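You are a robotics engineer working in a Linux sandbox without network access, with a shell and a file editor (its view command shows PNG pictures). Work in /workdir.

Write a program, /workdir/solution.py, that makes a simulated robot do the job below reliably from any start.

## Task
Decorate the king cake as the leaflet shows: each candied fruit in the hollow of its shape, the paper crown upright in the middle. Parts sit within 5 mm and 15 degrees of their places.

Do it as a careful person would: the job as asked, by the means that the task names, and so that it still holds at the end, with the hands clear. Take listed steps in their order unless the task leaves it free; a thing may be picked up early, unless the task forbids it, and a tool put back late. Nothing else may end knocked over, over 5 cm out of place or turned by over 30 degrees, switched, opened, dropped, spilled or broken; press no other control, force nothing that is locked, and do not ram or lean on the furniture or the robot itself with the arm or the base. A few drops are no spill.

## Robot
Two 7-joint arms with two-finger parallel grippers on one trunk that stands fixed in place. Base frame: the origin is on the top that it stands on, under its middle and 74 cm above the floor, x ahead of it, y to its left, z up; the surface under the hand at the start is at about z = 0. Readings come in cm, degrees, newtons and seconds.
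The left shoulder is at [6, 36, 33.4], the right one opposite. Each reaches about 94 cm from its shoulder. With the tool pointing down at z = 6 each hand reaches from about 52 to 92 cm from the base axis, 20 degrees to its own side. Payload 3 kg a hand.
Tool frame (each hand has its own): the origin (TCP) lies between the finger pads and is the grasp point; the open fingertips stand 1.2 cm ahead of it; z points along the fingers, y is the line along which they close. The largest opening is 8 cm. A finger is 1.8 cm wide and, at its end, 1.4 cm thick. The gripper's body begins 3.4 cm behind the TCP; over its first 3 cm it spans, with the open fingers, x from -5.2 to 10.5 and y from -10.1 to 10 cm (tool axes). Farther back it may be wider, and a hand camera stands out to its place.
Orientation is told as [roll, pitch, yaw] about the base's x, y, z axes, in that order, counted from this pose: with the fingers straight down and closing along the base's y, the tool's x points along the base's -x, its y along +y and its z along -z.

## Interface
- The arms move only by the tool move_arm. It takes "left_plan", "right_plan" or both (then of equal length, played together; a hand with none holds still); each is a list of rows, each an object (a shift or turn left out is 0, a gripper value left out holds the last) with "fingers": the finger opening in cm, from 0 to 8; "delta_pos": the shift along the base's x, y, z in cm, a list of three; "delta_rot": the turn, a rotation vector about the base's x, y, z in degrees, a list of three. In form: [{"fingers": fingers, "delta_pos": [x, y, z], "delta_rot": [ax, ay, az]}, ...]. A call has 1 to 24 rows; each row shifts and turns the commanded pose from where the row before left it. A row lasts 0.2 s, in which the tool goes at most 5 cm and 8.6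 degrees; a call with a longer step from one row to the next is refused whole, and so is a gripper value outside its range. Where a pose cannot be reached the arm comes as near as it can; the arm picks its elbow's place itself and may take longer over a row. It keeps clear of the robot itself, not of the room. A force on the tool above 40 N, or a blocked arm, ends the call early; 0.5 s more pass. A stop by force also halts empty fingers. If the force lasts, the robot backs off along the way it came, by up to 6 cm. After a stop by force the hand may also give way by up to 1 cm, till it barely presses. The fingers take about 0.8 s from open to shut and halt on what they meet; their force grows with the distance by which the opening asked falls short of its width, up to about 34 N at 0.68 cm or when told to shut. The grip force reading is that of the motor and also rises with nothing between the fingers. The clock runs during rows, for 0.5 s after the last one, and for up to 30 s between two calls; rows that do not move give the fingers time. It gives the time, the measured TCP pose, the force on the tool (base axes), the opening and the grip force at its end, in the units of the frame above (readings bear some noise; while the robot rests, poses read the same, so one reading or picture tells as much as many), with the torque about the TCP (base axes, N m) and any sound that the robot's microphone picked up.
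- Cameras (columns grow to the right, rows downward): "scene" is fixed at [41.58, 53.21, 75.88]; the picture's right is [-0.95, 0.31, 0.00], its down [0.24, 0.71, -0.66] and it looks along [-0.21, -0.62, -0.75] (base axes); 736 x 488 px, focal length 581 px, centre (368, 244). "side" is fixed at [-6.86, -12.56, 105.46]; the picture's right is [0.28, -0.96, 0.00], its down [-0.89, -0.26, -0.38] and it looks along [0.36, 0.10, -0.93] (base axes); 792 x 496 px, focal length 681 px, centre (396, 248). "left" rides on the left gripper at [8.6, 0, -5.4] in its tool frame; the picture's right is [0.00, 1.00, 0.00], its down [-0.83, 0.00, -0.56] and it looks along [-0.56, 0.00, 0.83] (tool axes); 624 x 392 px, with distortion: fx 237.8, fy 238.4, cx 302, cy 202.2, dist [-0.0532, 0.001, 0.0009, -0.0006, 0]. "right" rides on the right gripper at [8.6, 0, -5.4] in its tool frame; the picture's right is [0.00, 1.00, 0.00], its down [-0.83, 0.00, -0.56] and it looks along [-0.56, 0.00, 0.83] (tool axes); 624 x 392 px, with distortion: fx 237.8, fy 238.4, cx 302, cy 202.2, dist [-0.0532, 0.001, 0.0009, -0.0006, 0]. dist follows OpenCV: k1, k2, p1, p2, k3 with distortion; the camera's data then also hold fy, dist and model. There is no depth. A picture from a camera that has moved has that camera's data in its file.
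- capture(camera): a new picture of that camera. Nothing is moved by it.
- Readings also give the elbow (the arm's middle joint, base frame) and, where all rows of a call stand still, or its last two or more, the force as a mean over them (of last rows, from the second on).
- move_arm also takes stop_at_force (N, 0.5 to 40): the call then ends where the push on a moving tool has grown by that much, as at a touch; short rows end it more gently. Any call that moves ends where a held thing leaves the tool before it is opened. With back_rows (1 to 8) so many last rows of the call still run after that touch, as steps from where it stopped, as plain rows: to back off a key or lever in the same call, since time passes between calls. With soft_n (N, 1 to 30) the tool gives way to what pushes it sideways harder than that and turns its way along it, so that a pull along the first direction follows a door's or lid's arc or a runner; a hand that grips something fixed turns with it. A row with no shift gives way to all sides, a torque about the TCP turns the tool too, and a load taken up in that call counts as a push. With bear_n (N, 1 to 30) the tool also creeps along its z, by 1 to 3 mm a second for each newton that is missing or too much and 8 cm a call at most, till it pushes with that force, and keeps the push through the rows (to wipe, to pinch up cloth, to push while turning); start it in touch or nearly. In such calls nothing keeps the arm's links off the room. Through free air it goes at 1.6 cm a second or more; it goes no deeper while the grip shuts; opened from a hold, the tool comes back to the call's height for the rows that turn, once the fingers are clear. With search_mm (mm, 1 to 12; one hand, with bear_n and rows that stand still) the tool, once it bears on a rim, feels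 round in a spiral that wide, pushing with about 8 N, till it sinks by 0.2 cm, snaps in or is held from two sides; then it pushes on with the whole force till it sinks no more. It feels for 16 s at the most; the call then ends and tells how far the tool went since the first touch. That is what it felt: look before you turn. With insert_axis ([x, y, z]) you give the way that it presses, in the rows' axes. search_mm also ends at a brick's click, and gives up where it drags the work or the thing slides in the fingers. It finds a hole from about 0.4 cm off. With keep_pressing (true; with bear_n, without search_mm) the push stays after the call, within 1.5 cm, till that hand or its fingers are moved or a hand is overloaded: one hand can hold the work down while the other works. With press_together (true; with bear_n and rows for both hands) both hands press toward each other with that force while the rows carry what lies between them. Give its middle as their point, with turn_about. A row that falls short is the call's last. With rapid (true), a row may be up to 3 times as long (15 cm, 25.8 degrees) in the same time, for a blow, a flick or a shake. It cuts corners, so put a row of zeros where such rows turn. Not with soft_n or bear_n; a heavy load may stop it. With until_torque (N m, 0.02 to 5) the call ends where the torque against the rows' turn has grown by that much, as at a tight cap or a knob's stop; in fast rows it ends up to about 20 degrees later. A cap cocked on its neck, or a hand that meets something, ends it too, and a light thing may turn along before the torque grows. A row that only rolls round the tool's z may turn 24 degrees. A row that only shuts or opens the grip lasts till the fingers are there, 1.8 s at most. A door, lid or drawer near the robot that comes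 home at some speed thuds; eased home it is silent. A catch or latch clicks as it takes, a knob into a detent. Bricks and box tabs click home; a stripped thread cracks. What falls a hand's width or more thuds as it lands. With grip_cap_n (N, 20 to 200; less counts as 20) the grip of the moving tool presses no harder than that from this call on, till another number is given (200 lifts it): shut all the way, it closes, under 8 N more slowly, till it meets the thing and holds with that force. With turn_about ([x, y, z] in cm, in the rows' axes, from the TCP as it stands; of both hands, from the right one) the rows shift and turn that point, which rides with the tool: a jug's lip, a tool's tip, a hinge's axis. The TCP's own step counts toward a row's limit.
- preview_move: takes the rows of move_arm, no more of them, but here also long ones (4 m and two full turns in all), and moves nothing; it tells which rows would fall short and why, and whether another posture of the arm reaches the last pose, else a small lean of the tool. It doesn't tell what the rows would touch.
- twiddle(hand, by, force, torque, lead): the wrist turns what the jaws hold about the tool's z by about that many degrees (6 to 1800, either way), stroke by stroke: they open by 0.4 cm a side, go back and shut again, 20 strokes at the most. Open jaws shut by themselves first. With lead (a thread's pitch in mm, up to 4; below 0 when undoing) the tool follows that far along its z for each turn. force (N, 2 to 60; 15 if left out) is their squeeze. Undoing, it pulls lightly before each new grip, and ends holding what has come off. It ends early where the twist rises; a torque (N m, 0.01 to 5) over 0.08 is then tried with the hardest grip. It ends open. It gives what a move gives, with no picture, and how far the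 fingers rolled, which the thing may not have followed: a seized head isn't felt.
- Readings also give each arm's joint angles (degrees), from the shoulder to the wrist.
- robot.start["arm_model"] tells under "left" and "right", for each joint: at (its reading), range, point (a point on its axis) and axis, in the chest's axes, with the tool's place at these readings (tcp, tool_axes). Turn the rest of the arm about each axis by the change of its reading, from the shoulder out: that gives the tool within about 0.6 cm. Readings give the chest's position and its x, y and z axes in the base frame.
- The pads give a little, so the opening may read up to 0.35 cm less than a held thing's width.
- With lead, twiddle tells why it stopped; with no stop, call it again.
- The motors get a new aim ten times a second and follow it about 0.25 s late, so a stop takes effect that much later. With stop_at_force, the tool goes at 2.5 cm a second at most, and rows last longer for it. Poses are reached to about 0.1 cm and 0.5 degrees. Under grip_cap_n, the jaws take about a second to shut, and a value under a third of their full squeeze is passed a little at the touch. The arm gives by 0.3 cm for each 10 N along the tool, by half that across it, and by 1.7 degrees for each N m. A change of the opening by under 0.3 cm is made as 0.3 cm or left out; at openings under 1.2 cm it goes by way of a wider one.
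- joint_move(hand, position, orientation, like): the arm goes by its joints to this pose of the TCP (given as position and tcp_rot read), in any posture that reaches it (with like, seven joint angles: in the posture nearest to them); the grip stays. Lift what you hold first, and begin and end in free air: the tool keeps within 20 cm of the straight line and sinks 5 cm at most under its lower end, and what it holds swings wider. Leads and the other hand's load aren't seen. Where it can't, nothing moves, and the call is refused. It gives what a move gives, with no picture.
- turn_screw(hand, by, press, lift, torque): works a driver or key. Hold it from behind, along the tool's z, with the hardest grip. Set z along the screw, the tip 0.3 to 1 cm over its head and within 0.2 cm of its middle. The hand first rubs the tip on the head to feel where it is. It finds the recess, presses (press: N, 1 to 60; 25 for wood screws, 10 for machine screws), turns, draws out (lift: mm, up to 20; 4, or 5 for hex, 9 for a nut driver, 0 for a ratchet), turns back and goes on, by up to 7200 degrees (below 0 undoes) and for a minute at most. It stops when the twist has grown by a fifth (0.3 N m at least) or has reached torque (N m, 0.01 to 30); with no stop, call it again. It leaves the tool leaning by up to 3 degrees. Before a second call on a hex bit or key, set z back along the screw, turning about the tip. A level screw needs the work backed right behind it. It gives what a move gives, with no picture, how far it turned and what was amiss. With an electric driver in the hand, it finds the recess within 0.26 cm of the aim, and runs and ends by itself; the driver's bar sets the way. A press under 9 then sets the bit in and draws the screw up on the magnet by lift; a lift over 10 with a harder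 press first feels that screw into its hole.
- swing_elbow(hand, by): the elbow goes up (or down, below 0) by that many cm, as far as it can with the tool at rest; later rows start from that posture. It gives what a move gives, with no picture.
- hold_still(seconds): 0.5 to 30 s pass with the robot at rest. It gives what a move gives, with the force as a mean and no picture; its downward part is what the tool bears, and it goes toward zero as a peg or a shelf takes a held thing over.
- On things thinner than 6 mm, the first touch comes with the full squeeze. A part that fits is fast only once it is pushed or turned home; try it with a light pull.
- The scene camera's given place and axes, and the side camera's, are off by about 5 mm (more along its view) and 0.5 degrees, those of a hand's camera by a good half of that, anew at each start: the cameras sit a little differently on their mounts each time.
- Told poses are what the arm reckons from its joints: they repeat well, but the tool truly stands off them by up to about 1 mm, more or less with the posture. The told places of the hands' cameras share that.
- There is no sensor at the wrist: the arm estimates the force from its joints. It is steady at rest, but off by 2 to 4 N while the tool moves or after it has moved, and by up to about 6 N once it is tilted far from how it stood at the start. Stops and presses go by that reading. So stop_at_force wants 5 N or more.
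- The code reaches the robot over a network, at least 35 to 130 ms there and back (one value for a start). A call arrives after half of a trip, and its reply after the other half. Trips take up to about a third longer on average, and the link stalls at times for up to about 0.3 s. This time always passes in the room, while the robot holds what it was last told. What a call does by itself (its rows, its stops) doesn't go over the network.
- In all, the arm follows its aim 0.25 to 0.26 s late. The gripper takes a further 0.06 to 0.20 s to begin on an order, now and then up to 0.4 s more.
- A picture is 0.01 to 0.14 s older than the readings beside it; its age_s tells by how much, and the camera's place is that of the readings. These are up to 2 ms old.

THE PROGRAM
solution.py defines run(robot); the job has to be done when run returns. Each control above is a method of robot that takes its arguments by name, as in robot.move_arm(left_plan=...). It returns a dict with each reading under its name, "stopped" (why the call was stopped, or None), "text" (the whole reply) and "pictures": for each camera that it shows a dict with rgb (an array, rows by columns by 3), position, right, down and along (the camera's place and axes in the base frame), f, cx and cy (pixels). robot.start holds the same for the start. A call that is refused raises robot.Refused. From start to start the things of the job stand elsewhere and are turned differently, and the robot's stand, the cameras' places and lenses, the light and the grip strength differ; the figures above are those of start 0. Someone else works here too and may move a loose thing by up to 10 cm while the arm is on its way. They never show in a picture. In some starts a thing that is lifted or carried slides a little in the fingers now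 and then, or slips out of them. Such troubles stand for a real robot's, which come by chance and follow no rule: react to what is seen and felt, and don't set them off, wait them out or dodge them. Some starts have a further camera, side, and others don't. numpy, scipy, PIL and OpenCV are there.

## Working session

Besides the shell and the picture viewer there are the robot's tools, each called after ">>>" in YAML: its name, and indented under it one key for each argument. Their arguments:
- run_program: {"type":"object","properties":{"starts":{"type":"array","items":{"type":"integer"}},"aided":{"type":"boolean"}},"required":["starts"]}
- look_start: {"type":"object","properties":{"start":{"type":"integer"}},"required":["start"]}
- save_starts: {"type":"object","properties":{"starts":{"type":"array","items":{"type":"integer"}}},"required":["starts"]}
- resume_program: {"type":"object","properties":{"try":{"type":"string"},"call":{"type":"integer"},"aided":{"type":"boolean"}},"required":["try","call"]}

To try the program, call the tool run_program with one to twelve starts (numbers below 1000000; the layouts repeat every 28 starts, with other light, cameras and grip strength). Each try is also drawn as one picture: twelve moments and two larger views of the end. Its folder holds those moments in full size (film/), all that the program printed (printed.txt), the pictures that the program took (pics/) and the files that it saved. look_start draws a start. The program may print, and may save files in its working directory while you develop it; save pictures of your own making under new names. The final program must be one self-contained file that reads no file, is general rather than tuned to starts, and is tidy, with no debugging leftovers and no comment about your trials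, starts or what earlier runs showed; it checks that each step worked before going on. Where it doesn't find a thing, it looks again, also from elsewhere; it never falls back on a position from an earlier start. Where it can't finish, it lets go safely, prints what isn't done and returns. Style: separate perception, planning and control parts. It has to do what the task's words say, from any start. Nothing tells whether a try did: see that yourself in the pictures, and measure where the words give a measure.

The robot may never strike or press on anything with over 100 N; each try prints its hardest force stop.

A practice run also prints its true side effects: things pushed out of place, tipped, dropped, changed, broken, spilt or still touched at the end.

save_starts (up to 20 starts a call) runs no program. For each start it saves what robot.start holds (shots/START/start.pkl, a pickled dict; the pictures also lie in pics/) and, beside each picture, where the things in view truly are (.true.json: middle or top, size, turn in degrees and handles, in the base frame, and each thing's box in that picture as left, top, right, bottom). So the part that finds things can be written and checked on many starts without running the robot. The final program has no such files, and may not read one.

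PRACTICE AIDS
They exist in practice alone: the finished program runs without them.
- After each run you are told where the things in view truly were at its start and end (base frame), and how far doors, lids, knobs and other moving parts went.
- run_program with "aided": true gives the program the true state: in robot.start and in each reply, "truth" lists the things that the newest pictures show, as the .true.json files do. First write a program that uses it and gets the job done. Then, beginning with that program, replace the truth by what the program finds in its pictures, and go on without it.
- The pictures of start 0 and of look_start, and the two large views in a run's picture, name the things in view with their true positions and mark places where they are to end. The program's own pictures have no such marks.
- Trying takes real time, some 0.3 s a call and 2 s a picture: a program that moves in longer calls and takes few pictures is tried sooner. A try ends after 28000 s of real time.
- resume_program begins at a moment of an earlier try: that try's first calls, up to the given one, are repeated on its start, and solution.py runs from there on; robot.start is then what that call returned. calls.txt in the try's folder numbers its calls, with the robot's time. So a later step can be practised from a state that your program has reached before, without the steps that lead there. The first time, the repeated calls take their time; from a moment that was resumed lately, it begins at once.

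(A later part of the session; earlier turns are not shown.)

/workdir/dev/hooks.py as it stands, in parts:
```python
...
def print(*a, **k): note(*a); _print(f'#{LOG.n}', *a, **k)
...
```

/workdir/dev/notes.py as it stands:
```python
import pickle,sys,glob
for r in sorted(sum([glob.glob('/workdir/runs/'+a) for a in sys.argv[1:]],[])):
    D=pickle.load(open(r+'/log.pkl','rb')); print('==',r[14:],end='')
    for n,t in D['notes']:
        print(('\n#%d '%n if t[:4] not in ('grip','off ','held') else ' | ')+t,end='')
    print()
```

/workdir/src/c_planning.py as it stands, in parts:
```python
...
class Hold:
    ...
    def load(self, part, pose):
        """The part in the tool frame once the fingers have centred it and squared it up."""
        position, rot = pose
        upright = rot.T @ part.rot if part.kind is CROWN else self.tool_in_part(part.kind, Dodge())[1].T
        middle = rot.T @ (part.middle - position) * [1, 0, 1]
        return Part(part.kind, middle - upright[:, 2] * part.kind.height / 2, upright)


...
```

>>> run_program:
  starts: [227,241,242,232,233,234,235,236,237,238,239,240]

```text
start 227: the program ran to its end; ended at 411 s after 305 calls; force stops 0; side effects: none; picture: runs/049_start227/film.png
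truly, at the start (base frame, cm): candied orange middle [19.8, 30.1, 1.2], turned 38.0 degrees; candied cherry middle [28.1, -26.6, 1.4], turned -11.0 degrees; candied pumpkin strip middle [27.5, 26.0, 1.1], turned 29.0 degrees; candied fig middle [39.2, -19.5, 1.8], turned -20.0 degrees; candied orange middle [33.8, -26.3, 1.2], turned 25.0 degrees; candied cherry middle [30.3, 34.1, 1.4], turned 40.0 degrees; candied pumpkin strip middle [27.5, -19.9, 1.1], turned 27.0 degrees; candied fig middle [21.6, 23.9, 1.8], turned 5.0 degrees; candied orange middle [32.7, 27.8, 1.2], turned 5.0 degrees; candied cherry middle [25.2, 31.9, 1.4], turned 19.0 degrees; candied pumpkin strip middle [39.7, -26.0, 1.1], turned -19.0 degrees; candied fig middle [33.5, -19.6, 1.8], turned 21.0 degrees; paper crown middle [9.2, -14.8, 2.0], turned -113.0 degrees; leaflet middle [61.4, -7.6, 13.3], turned -88.0 degrees; fruit dish middle [33.5, -22.9, 0.6], turned -86.0 degrees; king cake middle [33.7, 2.0, 2.8], turned -90.0 degrees
truly, at the end (base frame, cm): candied orange middle [25.5, 2.0, 5.6], turned -179.0 degrees; candied cherry middle [40.7, -2.1, 5.8], turned 48.0 degrees; candied pumpkin strip middle [29.6, 9.1, 5.6], turned -60.0 degrees; candied fig middle [33.6, -6.2, 6.2], turned -5.0 degrees; candied orange middle [37.8, 9.0, 5.6], turned 59.0 degrees; candied cherry middle [33.6, 10.2, 5.8], turned 25.0 degrees; candied pumpkin strip middle [29.6, -5.2, 5.6], turned 60.0 degrees; candied fig middle [26.6, 6.0, 6.2], turned -25.0 degrees; candied orange middle [37.7, -5.2, 5.6], turned -59.0 degrees; candied cherry middle [26.6, -2.1, 5.8], turned -10.0 degrees; candied pumpkin strip middle [42.0, 1.9, 5.6], turned 0.0 degrees; candied fig middle [40.9, 5.9, 6.2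], turned 35.0 degrees; paper crown middle [33.7, 1.9, 2.4], turned -120.0 degrees; cinnamon shaker middle [34.7, 55.5, 4.1], turned -90.0 degrees; brown cap middle [25.2, 56.0, 0.8], turned 90.0 degrees; screw ring middle [25.2, 64.5, 0.7], turned 90.0 degrees
#305 The cake is decorated.
#305 pics 115 cpu 54 sim 410.5

start 241: the program ran to its end; ended at 416 s after 306 calls; force stops 0; side effects: none; picture: runs/049_start241/film.png
truly, at the start (base frame, cm): candied orange middle [16.8, 24.7, 1.2], turned 22.0 degrees; candied cherry middle [29.6, -30.6, 1.4], turned -14.0 degrees; candied pumpkin strip middle [23.1, 18.8, 1.1], turned 13.0 degrees; candied fig middle [41.1, -24.1, 1.8], turned -24.0 degrees; candied orange middle [35.3, -30.6, 1.2], turned 22.0 degrees; candied cherry middle [27.9, 25.7, 1.4], turned 24.0 degrees; candied pumpkin strip middle [29.4, -23.9, 1.1], turned 24.0 degrees; candied fig middle [16.8, 18.3, 1.8], turned -11.0 degrees; candied orange middle [28.5, 19.1, 1.2], turned -11.0 degrees; candied cherry middle [22.4, 25.0, 1.4], turned 3.0 degrees; candied pumpkin strip middle [41.2, -30.6, 1.1], turned -22.0 degrees; candied fig middle [35.4, -23.9, 1.8], turned 17.0 degrees; paper crown middle [49.7, -41.7, 2.0], turned -176.0 degrees; leaflet middle [62.0, 1.5, 13.3], turned -88.0 degrees; fruit dish middle [35.2, -27.3, 0.6], turned -89.0 degrees; king cake middle [33.7, -3.0, 2.8], turned -90.0 degrees
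truly, at the end (base frame, cm): candied orange middle [25.5, -3.0, 5.6], turned -2.0 degrees; candied cherry middle [26.6, -7.1, 5.8], turned 1.0 degrees; candied pumpkin strip middle [29.5, 4.2, 5.6], turned -59.0 degrees; candied fig middle [33.7, -11.2, 6.2], turned 7.0 degrees; candied orange middle [37.8, 4.2, 5.6], turned 60.0 degrees; candied cherry middle [40.9, -7.0, 5.8], turned -21.0 degrees; candied pumpkin strip middle [29.7, -10.0, 5.6], turned 60.0 degrees; candied fig middle [26.6, 1.0, 6.2], turned -26.0 degrees; candied orange middle [37.8, -10.1, 5.6], turned -52.0 degrees; candied cherry middle [33.7, 5.2, 5.8], turned -44.0 degrees; candied pumpkin strip middle [42.0, -2.9, 5.6], turned 0.0 degrees; candied fig middle [40.7, 1.2, 6.2], turned 48.0 degrees; paper crown middle [33.7, -2.9, 2.4], turned -119.0 degrees; cinnamon shaker middle [34.7, 50.5, 4.1], turned -90.0 degrees; leaflet middle [57.0, 74.0, 13.3], turned -90.0 degrees; silver sieve middle [34.2, 60.0, 1.2], turned -90.0 degrees
#280 examined orange True 0.15 0.04
#305 examined orange True 0.25 0.05
#306 The cake is decorated.
#306 pics 117 cpu 46 sim 415.6

start 242: the program ran to its end; ended at 515 s after 359 calls; force stops 0; side effects: none; picture: runs/049_start242/film.png
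truly, at the start (base frame, cm): candied orange middle [21.6, 33.6, 1.2], turned 17.0 degrees; candied cherry middle [25.8, -21.1, 1.4], turned -25.0 degrees; candied pumpkin strip middle [27.4, 27.1, 1.1], turned 9.0 degrees; candied fig middle [38.3, -17.1, 1.8], turned -35.0 degrees; candied orange middle [31.4, -22.3, 1.2], turned 10.0 degrees; candied cherry middle [32.8, 33.7, 1.4], turned 19.0 degrees; candied pumpkin strip middle [26.9, -14.5, 1.1], turned 13.0 degrees; candied fig middle [21.1, 27.2, 1.8], turned -15.0 degrees; candied orange middle [32.9, 27.0, 1.2], turned -16.0 degrees; candied cherry middle [27.2, 33.5, 1.4], turned -2.0 degrees; candied pumpkin strip middle [37.1, -23.4, 1.1], turned -34.0 degrees; candied fig middle [32.8, -15.7, 1.8], turned 6.0 degrees; paper crown middle [24.2, -39.5, 2.0], turned -84.0 degrees; leaflet middle [57.8, -0.4, 13.3], turned -89.0 degrees; king cake middle [28.7, 7.0, 2.8], turned -90.0 degrees; fruit dish middle [31.9, -18.9, 0.6], turned -101.0 degrees
truly, at the end (base frame, cm): candied orange middle [20.5, 7.0, 5.6], turned 1.0 degrees; candied cherry middle [35.8, 2.8, 5.8], turned -12.0 degrees; candied pumpkin strip middle [37.0, 7.0, 5.8], turned 12.0 degrees; candied fig middle [35.9, 11.2, 6.2], turned -20.0 degrees; candied orange middle [32.9, -0.1, 5.6], turned 121.0 degrees; candied cherry middle [21.6, 2.9, 5.8], turned -42.0 degrees; candied pumpkin strip middle [24.7, -0.1, 5.6], turned 60.0 degrees; candied fig middle [21.6, 11.1, 6.2], turned -90.0 degrees; candied orange middle [32.9, 14.0, 5.6], turned -119.0 degrees; candied cherry middle [28.7, 15.2, 5.8], turned -46.0 degrees; candied pumpkin strip middle [24.6, 14.1, 5.6], turned -60.0 degrees; candied fig middle [28.7,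 -1.2, 6.2], turned 23.0 degrees; paper crown middle [28.7, 7.0, 2.4], turned -180.0 degrees; cinnamon shaker middle [29.7, 60.5, 4.1], turned -90.0 degrees; brown cap middle [20.2, 61.0, 0.8], turned 90.0 degrees; leaflet middle [52.1, 84.0, 13.3], turned -90.0 degrees
#98 Trying again: the pumpkin strip is not where it was.
#159 Trying again: the left hand did not get there: stopped in row 2 (left hand): the force on the tool changed by as much as was asked; the commanded pose now lies on the row's line, as far along as the tool got.
#166 Trying again: the left hand did not get there: stopped in row 2 (left hand): the force on the tool changed by as much as was asked; the commanded pose now lies on the row's line, as far along as the tool got.
#309 Trying again: there is no room for the fingers at the paper crown.
#314 Trying again: the paper crown is not where it was.
#358 examined pumpkin strip True 0.29 0.21
#359 The cake is decorated.
#359 pics 136 cpu 101 sim 515.3

start 232: the program ran to its end; ended at 383 s after 277 calls; force stops 0; side effects: none; picture: runs/049_start232/film.png
truly, at the start (base frame, cm): candied orange middle [28.1, 34.3, 1.2], turned 9.0 degrees; candied cherry middle [28.3, -27.7, 1.4], turned -13.0 degrees; candied pumpkin strip middle [33.0, 27.0, 1.1], turned 1.0 degrees; candied fig middle [39.6, -21.0, 1.8], turned -22.0 degrees; candied orange middle [34.0, -27.6, 1.2], turned 23.0 degrees; candied cherry middle [39.2, 32.8, 1.4], turned 11.0 degrees; candied pumpkin strip middle [27.9, -21.0, 1.1], turned 26.0 degrees; candied fig middle [26.8, 28.0, 1.8], turned -23.0 degrees; candied orange middle [38.4, 26.1, 1.2], turned -24.0 degrees; candied cherry middle [33.7, 33.3, 1.4], turned -9.0 degrees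; candied pumpkin strip middle [39.8, -27.4, 1.1], turned -21.0 degrees; candied fig middle [33.9, -20.8, 1.8], turned 19.0 degrees; paper crown middle [36.6, -43.2, 2.0], turned 173.0 degrees; leaflet middle [61.5, 4.6, 13.3], turned -96.0 degrees; fruit dish middle [33.8, -24.2, 0.6], turned -88.0 degrees
truly, at the end (base frame, cm): candied orange middle [25.5, 1.9, 5.6], turned 1.0 degrees; candied cherry middle [40.9, -2.1, 5.8], turned 16.0 degrees; candied pumpkin strip middle [29.8, 8.7, 5.8], turned -60.0 degrees; candied fig middle [33.8, -6.4, 6.2], turned 1.0 degrees; candied orange middle [37.9, 9.1, 5.6], turned 55.0 degrees; candied cherry middle [26.7, -2.2, 5.8], turned -47.0 degrees; candied pumpkin strip middle [29.6, -5.2, 5.6], turned 60.0 degrees; candied fig middle [26.6, 6.2, 6.2], turned -52.0 degrees; candied orange middle [37.9, -5.1, 5.6], turned -53.0 degrees; candied cherry middle [33.8, 10.1, 5.8], turned -41.0 degrees; candied pumpkin strip middle [42.0, 2.0, 5.6], turned 0.0 degrees; candied fig middle [40.7, 6.3, 6.2], turned 53.0 degrees; paper crown middle [33.8, 2.0, 2.4], turned -115.0 degrees; cinnamon shaker middle [34.7, 55.5, 4.1], turned -90.0 degrees; leaflet middle [57.0, 79.0, 13.3], turned -90.0 degrees; brown cap middle [25.2, 56.0, 0.8], turned 90.0 degrees
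#277 The cake is decorated.
#277 pics 108 cpu 47 sim 382.6

start 233: the program ran to its end; ended at 544 s after 375 calls; force stops 0; side effects: rei fig1 broken; rei fig3 broken; picture: runs/049_start233/film.png
truly, at the start (base frame, cm): candied orange middle [28.4, -7.9, 1.2], turned 9.0 degrees; candied cherry middle [26.7, -71.6, 1.4], turned 3.0 degrees; candied pumpkin strip middle [33.3, -15.1, 1.1], turned 1.0 degrees; candied fig middle [35.8, -62.1, 1.8], turned -7.0 degrees; candied orange middle [32.2, -70.0, 1.2], turned 38.0 degrees; candied cherry middle [39.5, -9.3, 1.4], turned 12.0 degrees; candied pumpkin strip middle [24.5, -65.2, 1.1], turned 41.0 degrees; candied fig middle [27.1, -14.2, 1.8], turned -23.0 degrees; candied orange middle [38.7, -16.0, 1.2], turned -23.0 degrees; candied cherry middle [34.0, -8.8, 1.4], turned -9.0 degrees; candied pumpkin strip middle [37.8, -68.3, 1.1], turned -5.0 degrees; candied fig middle [30.3, -63.5, 1.8], turned 34.0 degrees; paper crown middle [14.9, -84.7, 2.0], turned 12.0 degrees; cinnamon shaker middle [34.7, 15.5, 4.1], turned -90.0 degrees; fruit dish middle [31.0, -66.8, 0.6], turned -73.0 degrees; fruit dish middle [33.5, -11.9, 0.6], turned -98.0 degrees
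truly, at the end (base frame, cm): candied orange middle [25.5, -38.0, 5.6], turned -1.0 degrees; candied cherry middle [26.6, -42.2, 5.8], turned 19.0 degrees; candied pumpkin strip middle [29.6, -45.1, 5.6], turned 60.0 degrees; candied fig middle [40.8, -34.0, 6.2], turned 55.0 degrees; candied orange middle [37.9, -45.2, 5.6], turned 113.0 degrees; candied cherry middle [33.7, -29.8, 5.8], turned -3.0 degrees; candied pumpkin strip middle [29.6, -30.9, 5.6], turned 121.0 degrees; candied fig middle [26.6, -34.0, 6.2], turned -24.0 degrees; candied orange middle [37.8, -30.9, 5.6], turned 59.0 degrees; candied cherry middle [40.9, -42.1, 5.8], turned -68.0 degrees; candied pumpkin strip middle [41.9, -38.0, 5.6], turned 1.0 degrees; candied fig middle [33.6, -46.2, 6.2], turned 78.0 degrees; paper crown middle [33.6, -38.1, 2.4], turned -31.0 degrees; leaflet middle [57.1, 39.0, 13.3], turned -90.0 degrees; cinnamon shaker middle [34.7, 15.5, 4.1], turned -90.0 degrees; silver sieve middle [34.2, 25.0, 1.2], turned -90.0 degrees
#55 examined orange True 0.09 0.14
#159 Trying again: the fig has slipped out of the fingers.
#175 Trying again: the fig has slipped out of the fingers.
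#216 examined fig True 0.35 0.0
#296 examined fig True 0.37 0.0
#309 examined fig False 0.37 0.0
#309 nudged fig
#321 Trying again: the paper crown has slipped out of the fingers.
#375 Not done: 1 x fig.
#375 pics 139 cpu 57 sim 543.7

start 234: the program ran to its end; ended at 353 s after 277 calls; force stops 0; side effects: none; picture: runs/049_start234/film.png
truly, at the start (base frame, cm): candied orange middle [32.8, 31.9, 1.2], turned 7.0 degrees; candied cherry middle [20.5, -27.5, 1.4], turned -23.0 degrees; candied pumpkin strip middle [37.4, 24.5, 1.1], turned -2.0 degrees; candied fig middle [32.8, -22.8, 1.8], turned -32.0 degrees; candied orange middle [26.1, -28.4, 1.2], turned 13.0 degrees; candied cherry middle [43.9, 30.1, 1.4], turned 9.0 degrees; candied pumpkin strip middle [21.3, -20.8, 1.1], turned 16.0 degrees; candied fig middle [31.3, 25.7, 1.8], turned -25.0 degrees; candied orange middle [42.8, 23.4, 1.2], turned -26.0 degrees; candied cherry middle [38.4, 30.8, 1.4], turned -12.0 degrees; candied pumpkin strip middle [31.9, -29.2, 1.1], turned -31.0 degrees; candied fig middle [27.2, -21.7, 1.8], turned 9.0 degrees; paper crown middle [26.0, -43.9, 2.0], turned -10.0 degrees; leaflet middle [61.8, 1.2, 13.3], turned -92.0 degrees; fruit dish middle [37.8, 27.7, 0.6], turned -101.0 degrees; king cake middle [33.7, 2.0, 2.8], turned -90.0 degrees
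truly, at the end (base frame, cm): candied orange middle [25.4, 2.0, 5.6], turned -1.0 degrees; candied cherry middle [26.6, -2.1, 5.8], turned 9.0 degrees; candied pumpkin strip middle [29.6, 9.2, 5.6], turned -60.0 degrees; candied fig middle [40.8, 6.2, 6.2], turned -33.0 degrees; candied orange middle [37.8, 9.0, 5.6], turned 61.0 degrees; candied cherry middle [40.9, -2.1, 5.8], turned -34.0 degrees; candied pumpkin strip middle [41.8, 2.1, 5.6], turned 0.0 degrees; candied fig middle [26.5, 6.2, 6.2], turned -56.0 degrees; candied orange middle [37.9, -5.1, 5.6], turned -59.0 degrees; candied cherry middle [33.6, 10.2, 5.8], turned -43.0 degrees; candied pumpkin strip middle [29.7, -5.0, 5.6], turned 60.0 degrees; candied fig middle [33.7, -6.2, 6.2], turned 25.0 degrees; paper crown middle [33.7, 2.0, 2.4], turned 30.0 degrees; cinnamon shaker middle [34.7, 55.5, 4.1], turned -90.0 degrees; silver sieve middle [34.2, 65.0, 1.2], turned -90.0 degrees; brown cap middle [25.2, 56.0, 0.8], turned 90.0 degrees
#277 The cake is decorated.
#277 pics 108 cpu 43 sim 353.4

start 235: the program ran to its end; ended at 368 s after 284 calls; force stops 0; side effects: none; picture: runs/049_start235/film.png
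truly, at the start (base frame, cm): candied orange middle [30.3, -9.8, 1.2], turned 45.0 degrees; candied cherry middle [16.6, -65.7, 1.4], turned -38.0 degrees; candied pumpkin strip middle [38.5, -12.8, 1.1], turned 37.0 degrees; candied fig middle [29.8, -64.6, 1.8], turned -48.0 degrees; candied orange middle [21.9, -68.1, 1.2], turned -3.0 degrees; candied cherry middle [40.1, -4.4, 1.4], turned 48.0 degrees; candied pumpkin strip middle [19.2, -59.5, 1.1], turned 0.0 degrees; candied fig middle [32.9, -15.7, 1.8], turned 13.0 degrees; candied orange middle [43.4, -10.3, 1.2], turned 13.0 degrees; candied cherry middle [35.3, -7.3, 1.4], turned 27.0 degrees; candied pumpkin strip middle [27.2, -70.5, 1.1], turned -47.0 degrees; candied fig middle [24.7, -62.0, 1.8], turned -7.0 degrees; paper crown middle [54.8, -73.2, 2.0], turned 37.0 degrees; king cake middle [33.7, -38.0, 2.8], turned -90.0 degrees; fruit dish middle [36.8, -10.1, 0.6], turned -62.0 degrees; leaflet middle [63.0, -38.3, 13.3], turned -88.0 degrees
truly, at the end (base frame, cm): candied orange middle [37.9, -30.9, 5.6], turned 61.0 degrees; candied cherry middle [26.6, -42.1, 5.8], turned 23.0 degrees; candied pumpkin strip middle [41.9, -38.0, 5.6], turned 0.0 degrees; candied fig middle [40.8, -33.9, 6.2], turned 12.0 degrees; candied orange middle [25.5, -38.0, 5.6], turned 0.0 degrees; candied cherry middle [33.8, -29.9, 5.8], turned 32.0 degrees; candied pumpkin strip middle [29.7, -45.2, 5.6], turned 60.0 degrees; candied fig middle [26.5, -34.0, 6.2], turned 43.0 degrees; candied orange middle [37.9, -45.0, 5.6], turned -60.0 degrees; candied cherry middle [40.8, -42.1, 5.8], turned -31.0 degrees; candied pumpkin strip middle [29.6, -30.9, 5.6], turned -60.0 degrees; candied fig middle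 [33.7, -46.2, 6.2], turned 38.0 degrees; paper crown middle [33.7, -38.0, 2.4], turned 75.0 degrees; leaflet middle [57.1, 39.0, 13.3], turned -90.0 degrees; cinnamon shaker middle [34.7, 15.5, 4.1], turned -90.0 degrees; silver sieve middle [34.2, 25.0, 1.2], turned -90.0 degrees
#284 The cake is decorated.
#284 pics 109 cpu 41 sim 368.1

start 236: the program ran to its end; ended at 356 s after 285 calls; force stops 0; side effects: none; picture: runs/049_start236/film.png
truly, at the start (base frame, cm): candied orange middle [34.5, 33.3, 1.2], turned 16.0 degrees; candied cherry middle [24.4, -26.6, 1.4], turned -14.0 degrees; candied pumpkin strip middle [40.2, 26.7, 1.1], turned 7.0 degrees; candied fig middle [35.9, -20.2, 1.8], turned -24.0 degrees; candied orange middle [30.1, -26.7, 1.2], turned 22.0 degrees; candied cherry middle [45.7, 33.1, 1.4], turned 18.0 degrees; candied pumpkin strip middle [24.2, -19.9, 1.1], turned 24.0 degrees; candied fig middle [33.9, 26.9, 1.8], turned -16.0 degrees; candied orange middle [45.6, 26.4, 1.2], turned -17.0 degrees; candied cherry middle [40.1, 33.0, 1.4], turned -3.0 degrees; candied pumpkin strip middle [36.0, -26.7, 1.1], turned -22.0 degrees; candied fig middle [30.2, -19.9, 1.8], turned 17.0 degrees; paper crown middle [50.6, -36.7, 2.0], turned 144.0 degrees; leaflet middle [62.7, 2.5, 13.3], turned -92.0 degrees; fruit dish middle [30.0, -23.3, 0.6], turned -89.0 degrees; king cake middle [33.7, 2.0, 2.8], turned -90.0 degrees
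truly, at the end (base frame, cm): candied orange middle [25.5, 2.0, 5.6], turned 0.0 degrees; candied cherry middle [40.8, -2.1, 5.8], turned -29.0 degrees; candied pumpkin strip middle [29.5, 9.1, 5.6], turned -60.0 degrees; candied fig middle [26.6, 6.0, 6.2], turned 5.0 degrees; candied orange middle [37.7, 9.1, 5.6], turned 59.0 degrees; candied cherry middle [26.5, -2.1, 5.8], turned -43.0 degrees; candied pumpkin strip middle [29.6, -5.0, 5.6], turned 60.0 degrees; candied fig middle [40.8, 6.1, 6.2], turned -32.0 degrees; candied orange middle [37.8, -5.2, 5.6], turned -61.0 degrees; candied cherry middle [33.6, 10.2, 5.8], turned -46.0 degrees; candied pumpkin strip middle [41.9, 2.0, 5.6], turned 0.0 degrees; candied fig middle [33.7, -6.2, 6.2], turned 18.0 degrees; paper crown middle [33.7, 1.9, 2.4], turned -165.0 degrees; cinnamon shaker middle [34.7, 55.5, 4.1], turned -90.0 degrees; leaflet middle [57.0, 79.0, 13.3], turned -90.0 degrees; silver sieve middle [34.2, 65.0, 1.2], turned -90.0 degrees
#285 The cake is decorated.
#285 pics 108 cpu 41 sim 355.6

start 237: the program ran to its end; ended at 355 s after 278 calls; force stops 0; side effects: none; picture: runs/049_start237/film.png
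truly, at the start (base frame, cm): candied orange middle [32.2, 17.1, 1.2], turned -10.0 degrees; candied cherry middle [25.9, -47.5, 1.4], turned -35.0 degrees; candied pumpkin strip middle [34.5, 8.7, 1.1], turned -18.0 degrees; candied fig middle [38.9, -45.5, 1.8], turned -44.0 degrees; candied orange middle [31.2, -49.5, 1.2], turned 1.0 degrees; candied cherry middle [42.3, 12.1, 1.4], turned -7.0 degrees; candied pumpkin strip middle [28.0, -41.1, 1.1], turned 4.0 degrees; candied fig middle [28.9, 11.5, 1.8], turned -42.0 degrees; candied orange middle [39.3, 6.1, 1.2], turned -42.0 degrees; candied cherry middle [37.2, 14.4, 1.4], turned -28.0 degrees; candied pumpkin strip middle [36.7, -51.6, 1.1], turned -43.0 degrees; candied fig middle [33.7, -43.2, 1.8], turned -3.0 degrees; paper crown middle [18.7, -67.1, 2.0], turned 46.0 degrees; leaflet middle [60.5, -22.5, 13.3], turned -89.0 degrees; fruit dish middle [32.2, -46.3, 0.6], turned -110.0 degrees; king cake middle [33.7, -18.0, 2.8], turned -90.0 degrees
truly, at the end (base frame, cm): candied orange middle [37.7, -11.0, 5.6], turned -121.0 degrees; candied cherry middle [26.6, -22.2, 5.8], turned 42.0 degrees; candied pumpkin strip middle [29.7, -11.0, 5.6], turned -60.0 degrees; candied fig middle [26.5, -13.9, 6.2], turned 2.0 degrees; candied orange middle [25.4, -18.1, 5.6], turned 1.0 degrees; candied cherry middle [33.7, -9.8, 5.8], turned -36.0 degrees; candied pumpkin strip middle [29.6, -25.2, 5.6], turned 60.0 degrees; candied fig middle [40.8, -13.8, 6.2], turned -87.0 degrees; candied orange middle [38.0, -25.2, 5.6], turned -53.0 degrees; candied cherry middle [40.9, -22.1, 5.8], turned -57.0 degrees; candied pumpkin strip middle [41.9, -18.0, 5.6], turned 0.0 degrees; candied fig middle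 [33.6, -26.3, 6.2], turned -3.0 degrees; paper crown middle [33.5, -17.9, 2.4], turned 149.0 degrees; cinnamon shaker middle [34.7, 35.5, 4.1], turned -90.0 degrees; silver sieve middle [34.2, 45.0, 1.2], turned -90.0 degrees; brown cap middle [25.2, 36.0, 0.8], turned 90.0 degrees
#180 examined fig True 0.15 0.0
#278 The cake is decorated.
#278 pics 109 cpu 38 sim 355.2

start 238: the program ran to its end; ended at 384 s after 288 calls; force stops 0; side effects: none; picture: runs/049_start238/film.png
truly, at the start (base frame, cm): candied orange middle [32.8, 34.8, 1.2], turned -3.0 degrees; candied cherry middle [23.4, -31.0, 1.4], turned 7.0 degrees; candied pumpkin strip middle [36.0, 26.8, 1.1], turned -12.0 degrees; candied fig middle [31.8, -20.8, 1.8], turned -2.0 degrees; candied orange middle [28.8, -28.9, 1.2], turned 43.0 degrees; candied cherry middle [43.4, 31.1, 1.4], turned -1.0 degrees; candied pumpkin strip middle [20.8, -24.8, 1.1], turned 45.0 degrees; candied fig middle [30.2, 29.0, 1.8], turned -36.0 degrees; candied orange middle [41.1, 24.7, 1.2], turned -36.0 degrees; candied cherry middle [38.1, 32.8, 1.4], turned -22.0 degrees; candied pumpkin strip middle [34.2, -26.8, 1.1], turned -1.0 degrees; candied fig middle [26.4, -22.6, 1.8], turned 39.0 degrees; paper crown middle [27.3, -44.9, 2.0], turned -158.0 degrees; leaflet middle [61.4, 0.4, 13.3], turned -89.0 degrees; fruit dish middle [27.4, -25.8, 0.6], turned -68.0 degrees; fruit dish middle [37.0, 29.8, 0.6], turned -111.0 degrees
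truly, at the end (base frame, cm): candied orange middle [25.4, 1.9, 5.6], turned 0.0 degrees; candied cherry middle [40.7, -2.1, 5.8], turned -6.0 degrees; candied pumpkin strip middle [29.6, 9.2, 5.6], turned -59.0 degrees; candied fig middle [33.8, -6.2, 6.2], turned 12.0 degrees; candied orange middle [37.8, 9.1, 5.6], turned 60.0 degrees; candied cherry middle [26.6, -2.0, 5.8], turned -60.0 degrees; candied pumpkin strip middle [41.9, 2.0, 5.6], turned 0.0 degrees; candied fig middle [26.6, 6.1, 6.2], turned -96.0 degrees; candied orange middle [37.8, -5.2, 5.6], turned -60.0 degrees; candied cherry middle [33.6, 10.3, 5.8], turned -65.0 degrees; candied pumpkin strip middle [29.7, -5.2, 5.6], turned -120.0 degrees; candied fig middle [40.7, 6.2, 6.2], turned 84.0 degrees; paper crown middle [33.7, 2.0, 2.4], turned -126.0 degrees; cinnamon shaker middle [34.7, 55.5, 4.1], turned -90.0 degrees
#136 Trying again: the pumpkin strip is not where it was.
#288 The cake is decorated.
#288 pics 111 cpu 41 sim 384.0

start 239: the program ran to its end; ended at 371 s after 284 calls; force stops 0; side effects: none; picture: runs/049_start239/film.png
truly, at the start (base frame, cm): candied orange middle [28.4, 31.0, 1.2], turned 38.0 degrees; candied cherry middle [28.1, -26.4, 1.4], turned -11.0 degrees; candied pumpkin strip middle [36.2, 27.0, 1.1], turned 29.0 degrees; candied fig middle [39.2, -19.3, 1.8], turned -21.0 degrees; candied orange middle [33.8, -26.1, 1.2], turned 25.0 degrees; candied cherry middle [38.9, 35.1, 1.4], turned 40.0 degrees; candied pumpkin strip middle [27.5, -19.6, 1.1], turned 27.0 degrees; candied fig middle [30.3, 24.9, 1.8], turned 5.0 degrees; candied orange middle [41.3, 28.8, 1.2], turned 5.0 degrees; candied cherry middle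 [33.8, 32.9, 1.4], turned 19.0 degrees; candied pumpkin strip middle [39.6, -25.8, 1.1], turned -19.0 degrees; candied fig middle [33.5, -19.4, 1.8], turned 20.0 degrees; paper crown middle [39.1, -38.3, 2.0], turned 76.0 degrees; leaflet middle [59.7, -0.3, 13.3], turned -92.0 degrees; fruit dish middle [34.9, 29.9, 0.6], turned -70.0 degrees; king cake middle [33.7, 2.0, 2.8], turned -90.0 degrees
truly, at the end (base frame, cm): candied orange middle [25.5, 1.9, 5.6], turned -1.0 degrees; candied cherry middle [40.8, -2.0, 5.8], turned 47.0 degrees; candied pumpkin strip middle [29.5, 9.1, 5.6], turned -60.0 degrees; candied fig middle [33.9, -6.2, 6.2], turned -4.0 degrees; candied orange middle [37.7, 9.1, 5.6], turned 60.0 degrees; candied cherry middle [26.7, -2.1, 5.8], turned -3.0 degrees; candied pumpkin strip middle [29.6, -5.1, 5.6], turned 60.0 degrees; candied fig middle [26.6, 6.0, 6.2], turned -53.0 degrees; candied orange middle [37.9, -5.1, 5.6], turned -59.0 degrees; candied cherry middle [33.6, 10.2, 5.8], turned -11.0 degrees; candied pumpkin strip middle [41.9, 2.0, 5.6], turned 1.0 degrees; candied fig middle [40.7, 6.2, 6.2], turned 35.0 degrees; paper crown middle [33.7, 1.9, 2.4], turned 134.0 degrees; cinnamon shaker middle [34.7, 55.5, 4.1], turned -90.0 degrees; leaflet middle [57.1, 79.0, 13.3], turned -90.0 degrees; silver sieve middle [34.2, 65.0, 1.2], turned -90.0 degrees
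#114 Trying again: the pumpkin strip is not where it was.
#283 examined orange True 0.15 0.03
#284 The cake is decorated.
#284 pics 112 cpu 49 sim 370.9

start 240: the program ran to its end; ended at 368 s after 284 calls; force stops 0; side effects: none; picture: runs/049_start240/film.png
truly, at the start (base frame, cm): candied orange middle [28.7, 33.4, 1.2], turned 16.0 degrees; candied cherry middle [22.1, -28.1, 1.4], turned -12.0 degrees; candied pumpkin strip middle [34.5, 26.9, 1.1], turned 8.0 degrees; candied fig middle [33.4, -21.4, 1.8], turned -22.0 degrees; candied orange middle [27.9, -28.0, 1.2], turned 23.0 degrees; candied cherry middle [39.9, 33.4, 1.4], turned 19.0 degrees; candied pumpkin strip middle [21.7, -21.4, 1.1], turned 26.0 degrees; candied fig middle [28.2, 27.0, 1.8], turned -16.0 degrees; candied orange middle [39.9, 26.7, 1.2], turned -16.0 degrees; candied cherry middle [34.4, 33.2, 1.4], turned -2.0 degrees; candied pumpkin strip middle [33.7, -27.8, 1.1], turned -21.0 degrees; candied fig middle [27.7, -21.3, 1.8], turned 19.0 degrees; paper crown middle [35.7, -40.6, 2.0], turned 105.0 degrees; leaflet middle [60.0, 3.6, 13.3], turned -89.0 degrees; fruit dish middle [34.3, 30.1, 0.6], turned -91.0 degrees; king cake middle [33.7, 2.0, 2.8], turned -90.0 degrees
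truly, at the end (base frame, cm): candied orange middle [25.6, 2.0, 5.6], turned -1.0 degrees; candied cherry middle [40.8, -2.2, 5.8], turned 1.0 degrees; candied pumpkin strip middle [29.6, 9.0, 5.6], turned -60.0 degrees; candied fig middle [40.9, 6.0, 6.2], turned -36.0 degrees; candied orange middle [37.8, 9.1, 5.6], turned 63.0 degrees; candied cherry middle [26.6, -2.2, 5.8], turned -42.0 degrees; candied pumpkin strip middle [29.6, -5.1, 5.6], turned 60.0 degrees; candied fig middle [26.6, 6.1, 6.2], turned -32.0 degrees; candied orange middle [37.8, -5.2, 5.6], turned -54.0 degrees; candied cherry middle [33.7, 10.1, 5.8], turned -32.0 degrees; candied pumpkin strip middle [41.9, 2.0, 5.6], turned 0.0 degrees; candied fig middle [33.7, -6.2, 6.2], turned 34.0 degrees; paper crown middle [33.8, 2.1, 2.4], turned 166.0 degrees; cinnamon shaker middle [34.7, 55.5, 4.1], turned -90.0 degrees; leaflet middle [57.0, 79.0, 13.3], turned -90.0 degrees; silver sieve middle [34.2, 65.0, 1.2], turned -90.0 degrees
#61 Trying again: the orange is not where it was.
#284 The cake is decorated.
#284 pics 111 cpu 47 sim 368.3
```

```bash
cd /workdir && python3 dev/notes.py 049_start233 049_start232 049_start242 | cut -c1-260; cat dev/showlog.py
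```

```text
== 049_start232
#32 cake [33.76  1.95] 0.3 dishes 2 leaflet 1 edges [ 39.24 -59.95  51.05] parts 13 ['left', 'right']
#32 orange r-20 c4 [ 34.1 -27.6] | grip 1.86 8.4N | off [ 0.   -0.02  0.  ] 3
#50 orange l+10 c2 [38.46 26.14] | grip 1.84 9.6N | off [0.03 0.04 0.  ] 5
#71 orange l+30 c6 [28.11 34.26] | grip 1.84 10.3N | off [0.03 0.04 0.  ] 2
#89 pumpki l+10 c2 [ 27.92 -20.92] | grip 1.41 10.7N | off [-0.07  0.06  0.  ] 2
#106 pumpki l-20 c3 [33.02 27.02] | grip 1.43 7.8N | held [-0.77  0.   -0.92] | off [ 0.03 -0.05  0.  ] 0
#124 pumpki r+0 c1 [ 39.8  -27.47] | grip 1.43 8.8N | off [-0.09  0.03  0.  ] 2
#144 fig r+0 c1 [ 39.61 -20.98] | grip 2.53 12.7N | off [-0.03 -0.12  0.  ] 0
#162 fig l+10 c2 [ 34.03 -20.92] | grip 2.5 11.8N | held [-0.14 -0.   -0.19] | held [0.11 0.   0.17] | off [-0.11  0.16  0.  ] 0
#182 fig l+30 c5 [26.85 27.93] | grip 2.55 13.2N | off [-0.04  0.19  0.  ] 0
#200 cherry l-10 c3 [ 28.22 -27.69] | grip 1.91 11.1N | off [ 0.03 -0.03  0.  ] 0
#217 cherry l-10 c2 [39.15 32.86] | grip 1.91 10.2N | off [-0.03  0.03  0.  ] 0
#235 cherry l-20 c3 [33.66 33.29] | grip 1.91 10.0N | off [-0.02  0.    0.  ] 0
#256 paper  r-10 c8 [ 36.6  -43.29] | grip 5.4 3.0N | off [ 0.03 -0.1  -0.  ] 0
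#277 The cake is decorated.
#277 pics 108 cpu 47 sim 382.6
== 049_start233
#35 cake [ 33.73 -38.04] 0.3 dishes 2 leaflet 1 edges [ 39.27 -59.96  52.04] parts 13 ['left', 'right']
#35 orange r-10 c3 [ 32.18 -69.95] | grip 1.83 14.0N
#55 examined orange True 0.09 0.14 | off [ 0.08 -0.02  0.  ] 8
#55 orange r+30 c7 [28.38 -7.79] | grip 1.83 11.6N | off [0.06 0.1  0.  ] 0
#73 orange l+0 c2 [ 38.74 -15.89] | grip 1.83 12.9N | off [-0.06  0.07  0.  ] 3
#93 pumpki r+0 c1 [ 37.79 -68.22] | grip 1.42 12.4N | off [0.   0.06 0.  ] 0
#112 pumpki r+30 c7 [ 24.51 -65.15] | grip 1.42 12.5N | off [0. 0. 0.] 2
#130 pumpki r+42 c8 [ 33.28 -15.08] | grip 1.42 15.2N | off [-0.1   0.07  0.  ] 2
#148 fig r+0 c2 [ 35.85 -61.99] | grip 2.0 4.3N | held None
#159 Trying again: the fig has slipped out of the fingers.
#164 fig r-10 c3 [ 30.3  -63.45] | grip 1.88 24.0N | held None
#175 Trying again: the fig has slipped out of the fingers.
#178 fig r+30 c7 [ 27.08 -14.22] | grip 2.46 12.1N | held None | held None | held None | off [-0.01  0.03  0.  ] 0
#196 fig r+0 c1 [ 35.73 -62.25] | grip 2.44 11.5N
#216 examined fig True 0.35 0.0 | off [ 0.22 -0.28  0.  ] 0
#216 fig r-10 c3 [ 30.27 -63.5 ] | grip 2.17 1.7N | off [ 0.03 -0.22  0.  ] 0
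#236 cherry r+30 c6 [ 26.59 -71.52] | grip 1.86 14.2N | off [0. 0. 0.] 0
#253 cherry r+0 c1 [34.02 -8.74] | grip 1.8 8.0N | off [-0.03  0.03  0.  ] 0
#271 cherry l+10 c2 [39.44 -9.35] | grip 1.83 13.0N | off [-0.04  0.14  0.  ] 0
#296 examined fig True 0.37 0.0
#309 examined fig False 0.37 0.0
#309 nudged fig
#309 paper  r+20 c10 [ 14.96 -84.82] | grip 4.87 21.7N | held None
#321 Trying again: the paper crown has slipped out of the fingers.
#323 paper  r+20 c10 [ 14.91 -84.62] | grip 5.31 1.3N | off [-0.12  0.04  0.  ] 0
#375 Not done: 1 x fig.
#375 pics 139 cpu 57 sim 543.7
== 049_start242
#35 cake [28.71  6.97] 0.0 dishes 2 leaflet 1 edges [ 39.29 -59.97  52.03] parts 11 ['left', 'right']
#35 orange r+20 c4 [ 31.43 -22.32] | grip 1.88 7.2N | off [-0.1   0.21  0.  ] 4
#53 orange l+10 c8 [32.82 26.96] | grip 1.9 6.8N | off [0.07 0.   0.  ] 0
#72 orange l+42 c12 [21.49 33.65] | grip 1.88 7.4N | off [0.   0.07 0.  ] 2
#90 pumpki l+30 c8 [27.39 27.14]
#98 Trying again: the pumpkin strip is not where it was.
#98 pumpki l+0 c2 [ 26.9  -14.44] | grip 1.42 6.7N | off [-0.04  0.    0.  ] 0
#116 pumpki r-10 c3 [ 37.02 -23.45] | grip 1.43 6.4N | off [0.03 0.03 0.  ] 2
#136 pumpki l+0E c44 [34.13 24.44] | grip 3.91 16.1N | held [-0.13  0.   -0.17]
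#159 Trying again: the left hand did not get there: stopped in row 2 (left hand): the force on the tool changed by as much as was asked; the commanded pose now lies on the row's line, as far along as the tool got. | held [0.1  0.   0.14]
#166 Trying again: the left hand did not get there: stopped in row 2 (left hand): the force on the tool changed by as much as was asked; the commanded pose now lies on the row's line, as far along as the tool got. | off [ 0.03 -0.16  0.  ] 8
#174 fig r+0 c1 [ 38.48 -17.25] | grip 2.59 9.6N | off [-0.03  0.06  0.  ] 0
#193 fig r-10 c2 [ 32.82 -15.74] | grip 2.58 9.4N | off [-0.05  0.05  0.  ] 0
#211 cherry>spot l+30 c5 [27.16 33.51] | grip 1.92 9.7N | off [-0.09  0.05  0.  ] 0
#230 fig l+50 c10 [21.09 27.26] | grip 2.58 9.4N | off [-0.04  0.11  0.  ] 0
#248 cherry l+10 c3 [ 25.7  -21.11] | grip 1.93 7.5N | off [-0.03  0.04  0.  ] 0
#265 cherry l+20 c3 [32.81 33.69] | grip 1.91 9.0N | off [-0.03  0.    0.  ] 0
#283 cherry l+20 c5 [28.65 47.13] | grip 1.93 7.6N | off [-0.04 -0.03  0.  ] 0
#303 paper >spot r+50 c8 [ 24.   -39.66]
#309 Trying again: there is no room for the fingers at the paper crown.
#310 paper  r+30 c14 [ 29.16 -41.36]
#314 Trying again: the paper crown is not where it was.
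#314 paper >spot r+50 c8 [ 24.15 -39.64] | grip 5.33 1.5N | off [0. 0. 0.] 0
#332 paper  l+30 c11 [28.71 31.97] | grip 5.33 8.2N | off [-0.07  0.04  0.  ] 0
#358 examined pumpkin strip True 0.29 0.21
#359 The cake is decorated.
#359 pics 136 cpu 101 sim 515.3
import pickle,sys,numpy as np
L=pickle.load(open(f'runs/{sys.argv[1]}/log.pkl','rb'))['log']; a,b=int(sys.argv[2]),int(sys.argv[3])
for e in L:
    if not a<=e['n']<=b: continue
    kw=e['kw']; h=kw.get('hand') or kw.get('camera') or ('left' if 'left_plan' in kw else 'right')
    st='/'.join(x for x in e['stack'] if x not in('run','call','f','do_step','picture'))[-42:]
    if 'refused' in e: print(e['n'],e['name'],st,'REFUSED',np.round(kw.get('position',0),1),np.round(kw.get('orientation',0)),np.round(kw.get('like',0)),e['refused'][:60]); continue
    r=e['read']
    if e['name']=='capture': print(e['n'],'cap',h,st); continue
    print(e['n'],e['name'][:5],h[0],st,r['time_s'],r[h+'_position'],r[h+'_tcp_rot'],'F',r[h+'_ft_force'],'o',r[h+'_opening'],r[h+'_grip_force'],[round(x) for x in r[h+'_joint angles']],r['stopped'] or '', [l for l in r['text'].split('\n') if 'sound' in l or 'heard' in l] or '')
```

```bash
cd /workdir && python3 dev/showlog.py 049_start233 148 200 | cut -c1-230; cat > /tmp/gl.py <<'EOF'
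import pickle,sys
L=pickle.load(open(f'/workdir/runs/{sys.argv[1]}/log.pkl','rb'))['log']
for e in L:
    if 'grip_gently' in e['stack'] and 'read' in e:
        kw=e['kw']; h='left' if 'left_plan' in kw else 'right'
        if e['name']=='move_arm': print(e['n'],kw,e['read']['time_s'],e['read'][h+'_opening'],e['read'][h+'_grip_force'])
EOF
python3 /tmp/gl.py 049_start233
```

```text
148 cap right fill_seats/carry_out/deliver/set_down/look
149 move_ r e/fill_seats/carry_out/pick_up/set_fingers 213.9 [29.78, -44.92, 11.81] [0.2, 42.0, 60.6] F [0.1, -0.3, 0.8] o 4.12 0.1 [16, -8, -18, 167, -49, 56, -21]  
150 joint r out/pick_up/travel/swing/joint_move/arrive 216.2 [35.86, -61.97, 10.58] [0.1, -0.1, -15.0] F [-0.3, 1.4, 0.6] o 4.12 0.0 [-41, 3, 0, 157, 0, 20, -26]  
151 cap right te/fill_seats/carry_out/pick_up/sight/look
152 move_ r _seats/carry_out/pick_up/move/arrive/drive 218.4 [35.74, -62.02, 4.86] [0.1, 0.0, -14.9] F [1.5, 0.9, 0.9] o 4.12 0.1 [-41, 14, 0, 155, 1, 10, -27]  
153 cap right te/fill_seats/carry_out/pick_up/sight/look
154 move_ r _seats/carry_out/pick_up/move/arrive/drive 220.6 [35.73, -62.02, 2.07] [0.1, -0.1, -14.9] F [0.0, 0.5, 1.3] o 4.12 0.0 [-41, 20, 0, 154, 1, 6, -27]  
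155 cap right decorate/fill_seats/carry_out/pick_up/look
156 move_ r /carry_out/pick_up/grip_gently/set_fingers 222.2 [35.72, -62.01, 2.08] [0.1, -0.1, -14.9] F [0.0, 0.5, 1.3] o 2.0 4.3 [-41, 20, 0, 154, 1, 6, -27] stopped in row 1 (right hand): the held thing left the tool; the comman
157 move_ r _seats/carry_out/pick_up/move/arrive/drive 223.9 [35.68, -62.03, 10.66] [0.1, -0.1, -14.9] F [0.9, -0.4, -0.2] o 2.32 0.3 [-40, 3, -1, 157, 0, 20, -27]  
158 cap right decorate/fill_seats/carry_out/pick_up/look
159 hold_ r ts/carry_out/pick_up/check_load/is_holding 225.4 [35.7, -62.04, 10.62] [0.1, -0.1, -14.9] F [1.0, -0.4, -0.1] o 2.32 0.1 [-40, 3, -1, 157, 0, 20, -27]  
160 move_ r /fill_seats/recover/rise/move/arrive/drive 226.2 [35.7, -62.01, 12.65] [0.1, -0.1, -14.9] F [1.4, -0.6, 0.8] o 2.32 0.0 [-40, -1, -1, 157, 0, 24, -26]  
161 joint r t/look_from/travel/swing/joint_move/arrive 228.1 [38.69, -63.78, 17.61] [-0.3, 23.5, -30.2] F [-0.7, -0.3, 0.9] o 2.32 0.0 [-38, 6, -1, 133, -4, 64, -6]  
162 cap right s/search/look_round/look_at/look_from/look
163 joint r t/look_from/travel/swing/joint_move/arrive 229.7 [43.07, -65.18, 17.56] [-0.2, 23.5, -30.1] F [-1.7, -0.6, 1.4] o 2.32 0.1 [-37, 13, 0, 124, -3, 67, -5]  
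164 cap right s/search/look_round/look_at/look_from/look
165 move_ r e/fill_seats/carry_out/pick_up/set_fingers 234.7 [43.04, -65.19, 17.59] [-0.2, 23.4, -30.1] F [-1.7, -0.6, 1.5] o 4.12 0.0 [-37, 13, 0, 124, -3, 66, -5]  
166 joint r out/pick_up/travel/swing/joint_move/arrive 240.0 [30.33, -63.45, 10.58] [0.0, -10.2, 150.1] F [-0.8, 1.1, 2.1] o 4.12 0.1 [-51, 2, 3, 156, -6, 32, -193]  
167 cap right te/fill_seats/carry_out/pick_up/sight/look
168 move_ r _seats/carry_out/pick_up/move/arrive/drive 242.1 [30.4, -63.49, 5.0] [0.0, -10.2, 150.1] F [-0.6, -0.6, 0.9] o 4.12 0.1 [-50, 13, 2, 154, -9, 23, -190]  
169 cap right te/fill_seats/carry_out/pick_up/sight/look
170 move_ r _seats/carry_out/pick_up/move/arrive/drive 244.2 [30.46, -63.55, 2.1] [0.0, -10.2, 150.1] F [-0.3, 0.3, 2.8] o 4.12 0.0 [-48, 18, -1, 153, -9, 18, -190]  
171 cap right decorate/fill_seats/carry_out/pick_up/look
172 move_ r /carry_out/pick_up/grip_gently/set_fingers 245.9 [30.47, -63.55, 2.09] [0.0, -10.2, 150.1] F [-0.3, 0.4, 3.2] o 1.88 24.0 [-48, 18, -1, 153, -9, 18, -190] stopped in row 1 (right hand): the held thing left the tool; th
173 move_ r _seats/carry_out/pick_up/move/arrive/drive 247.7 [30.42, -63.52, 10.59] [0.0, -10.2, 150.1] F [0.0, 1.4, 1.1] o 2.32 0.0 [-49, 2, 1, 156, -6, 32, -193]  
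174 cap right decorate/fill_seats/carry_out/pick_up/look
175 hold_ r ts/carry_out/pick_up/check_load/is_holding 249.2 [30.42, -63.53, 10.58] [0.0, -10.2, 150.1] F [-0.1, 1.4, 1.1] o 2.32 0.0 [-49, 2, 1, 156, -6, 32, -193]  
176 move_ r /fill_seats/recover/rise/move/arrive/drive 250.0 [30.41, -63.5, 12.58] [0.0, -10.1, 150.1] F [0.3, 0.8, 1.5] o 2.32 0.0 [-49, -2, 1, 156, -5, 36, -193]  
177 joint r t/look_from/travel/swing/joint_move/arrive 255.6 [32.15, -66.52, 17.55] [-0.2, 23.6, -60.1] F [-0.8, 1.0, 0.0] o 2.32 0.1 [-46, 3, -5, 138, 4, 63, 6]  
178 cap right s/search/look_round/look_at/look_from/look
179 move_ r e/fill_seats/carry_out/pick_up/set_fingers 260.1 [32.15, -66.52, 17.55] [-0.2, 23.7, -60.1] F [-0.8, 1.0, 0.0] o 4.12 0.1 [-46, 3, -5, 138, 4, 63, 6]  
180 joint r out/pick_up/travel/swing/joint_move/arrive 263.6 [27.18, -14.11, 10.57] [0.0, 30.0, 29.8] F [-0.2, -1.4, 2.1] o 4.12 0.1 [39, 3, 4, 153, 8, 54, 7]  
181 cap right te/fill_seats/carry_out/pick_up/sight/look
182 move_ r _seats/carry_out/pick_up/move/arrive/drive 265.6 [27.23, -14.24, 5.07] [0.0, 30.0, 29.8] F [-1.1, -0.4, 1.8] o 4.12 0.0 [44, 13, -1, 152, 10, 45, 4]  
183 cap right te/fill_seats/carry_out/pick_up/sight/look
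184 move_ r _seats/carry_out/pick_up/move/arrive/drive 268.7 [27.23, -14.11, 2.18] [0.0, 30.0, 29.8] F [-0.5, 0.5, 3.6] o 4.12 0.1 [44, 18, 0, 151, 11, 40, 4]  
185 cap right decorate/fill_seats/carry_out/pick_up/look
186 move_ r /carry_out/pick_up/grip_gently/set_fingers 270.6 [27.23, -14.12, 2.19] [0.0, 30.0, 29.8] F [-0.6, 0.6, 3.7] o 2.46 12.1 [44, 18, 0, 151, 11, 40, 4]  
187 move_ r _seats/carry_out/pick_up/move/arrive/drive 272.3 [27.19, -14.11, 10.65] [0.0, 29.9, 29.8] F [-1.0, -0.2, 0.8] o 2.46 11.4 [44, 2, -1, 153, 8, 54, 7]  
188 cap right decorate/fill_seats/carry_out/pick_up/look
189 joint r er/set_down/travel/swing/joint_move/arrive 274.3 [26.71, -33.93, 10.77] [-0.1, 30.1, 30.2] F [-0.4, 1.3, 0.6] o 2.46 12.0 [11, -12, 0, 171, -12, 50, -8]  
190 cap right s/carry_out/deliver/set_down/aim_load/look
191 move_ r rry_out/deliver/set_down/move/arrive/drive 275.7 [26.68, -33.92, 8.37] [0.0, 30.2, 30.2] F [0.8, 0.6, 1.3] o 2.46 11.9 [11, -6, 0, 171, -14, 44, -7]  
192 cap right s/carry_out/deliver/set_down/aim_load/look
193 move_ r rry_out/deliver/set_down/move/arrive/drive 277.2 [26.68, -33.93, 7.27] [0.0, 30.1, 30.2] F [0.9, 0.9, 1.0] o 2.44 11.4 [11, -3, 0, 170, -14, 42, -6]  
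194 move_ r ats/carry_out/deliver/set_down/set_fingers 278.2 [26.67, -33.93, 7.26] [0.0, 30.1, 30.2] F [1.0, 1.0, 1.2] o 3.45 0.0 [11, -3, 0, 170, -14, 42, -6]  
195 move_ r rry_out/deliver/set_down/move/arrive/drive 279.4 [26.67, -33.92, 11.78] [0.0, 30.0, 30.2] F [1.4, -1.7, -0.1] o 3.45 0.1 [12, -14, 0, 171, -11, 53, -9]  
196 cap right fill_seats/carry_out/deliver/set_down/look
197 move_ r e/fill_seats/carry_out/pick_up/set_fingers 282.5 [26.69, -33.92, 11.75] [0.0, 30.1, 30.2] F [1.4, -1.7, 0.0] o 4.06 0.0 [12, -14, 0, 171, -11, 53, -9]  
198 joint r out/pick_up/travel/swing/joint_move/arrive 285.8 [35.79, -62.29, 10.63] [0.1, 0.1, -135.3] F [-1.2, -0.1, 0.6] o 4.06 0.2 [-28, 3, -12, 157, 2, 20, 92]  
199 cap right te/fill_seats/carry_out/pick_up/sight/look
200 move_ r _seats/carry_out/pick_up/move/arrive/drive 288.0 [35.86, -62.25, 4.93] [0.2, 0.1, -135.1] F [-0.4, 0.7, 0.9] o 4.06 0.0 [-31, 15, -8, 155, 12, 10, 85]  
43 {'right_plan': [{'fingers': 1.66}]} 83.4 1.83 14.0
63 {'right_plan': [{'fingers': 1.66}]} 108.0 1.83 11.6
83 {'left_plan': [{'fingers': 1.66}]} 135.0 1.83 12.9
102 {'right_plan': [{'fingers': 1.22}]} 160.3 1.42 12.4
120 {'right_plan': [{'fingers': 1.22}]} 180.2 1.42 12.5
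138 {'right_plan': [{'fingers': 1.22}]} 200.2 1.42 15.2
156 {'right_plan': [{'fingers': 2.3}]} 222.2 2.0 4.3
172 {'right_plan': [{'fingers': 2.3}]} 245.9 1.88 24.0
186 {'right_plan': [{'fingers': 2.3}]} 270.6 2.46 12.1
204 {'right_plan': [{'fingers': 2.3}]} 291.7 2.44 11.5
224 {'right_plan': [{'fingers': 2.3}]} 316.5 2.32 0.1
225 {'right_plan': [{'fingers': 4.12}]} 317.6 4.12 0.1
226 {'right_plan': [{'fingers': 2.15}]} 318.6 2.17 1.7
243 {'right_plan': [{'fingers': 1.68}]} 342.5 1.86 14.2
261 {'right_plan': [{'fingers': 1.68}]} 366.8 1.8 8.0
281 {'left_plan': [{'fingers': 1.68}]} 397.9 1.83 13.0
317 {'right_plan': [{'fingers': 5.32}]} 454.3 5.34 0.1
331 {'right_plan': [{'fingers': 5.32}]} 471.7 5.31 1.3
```

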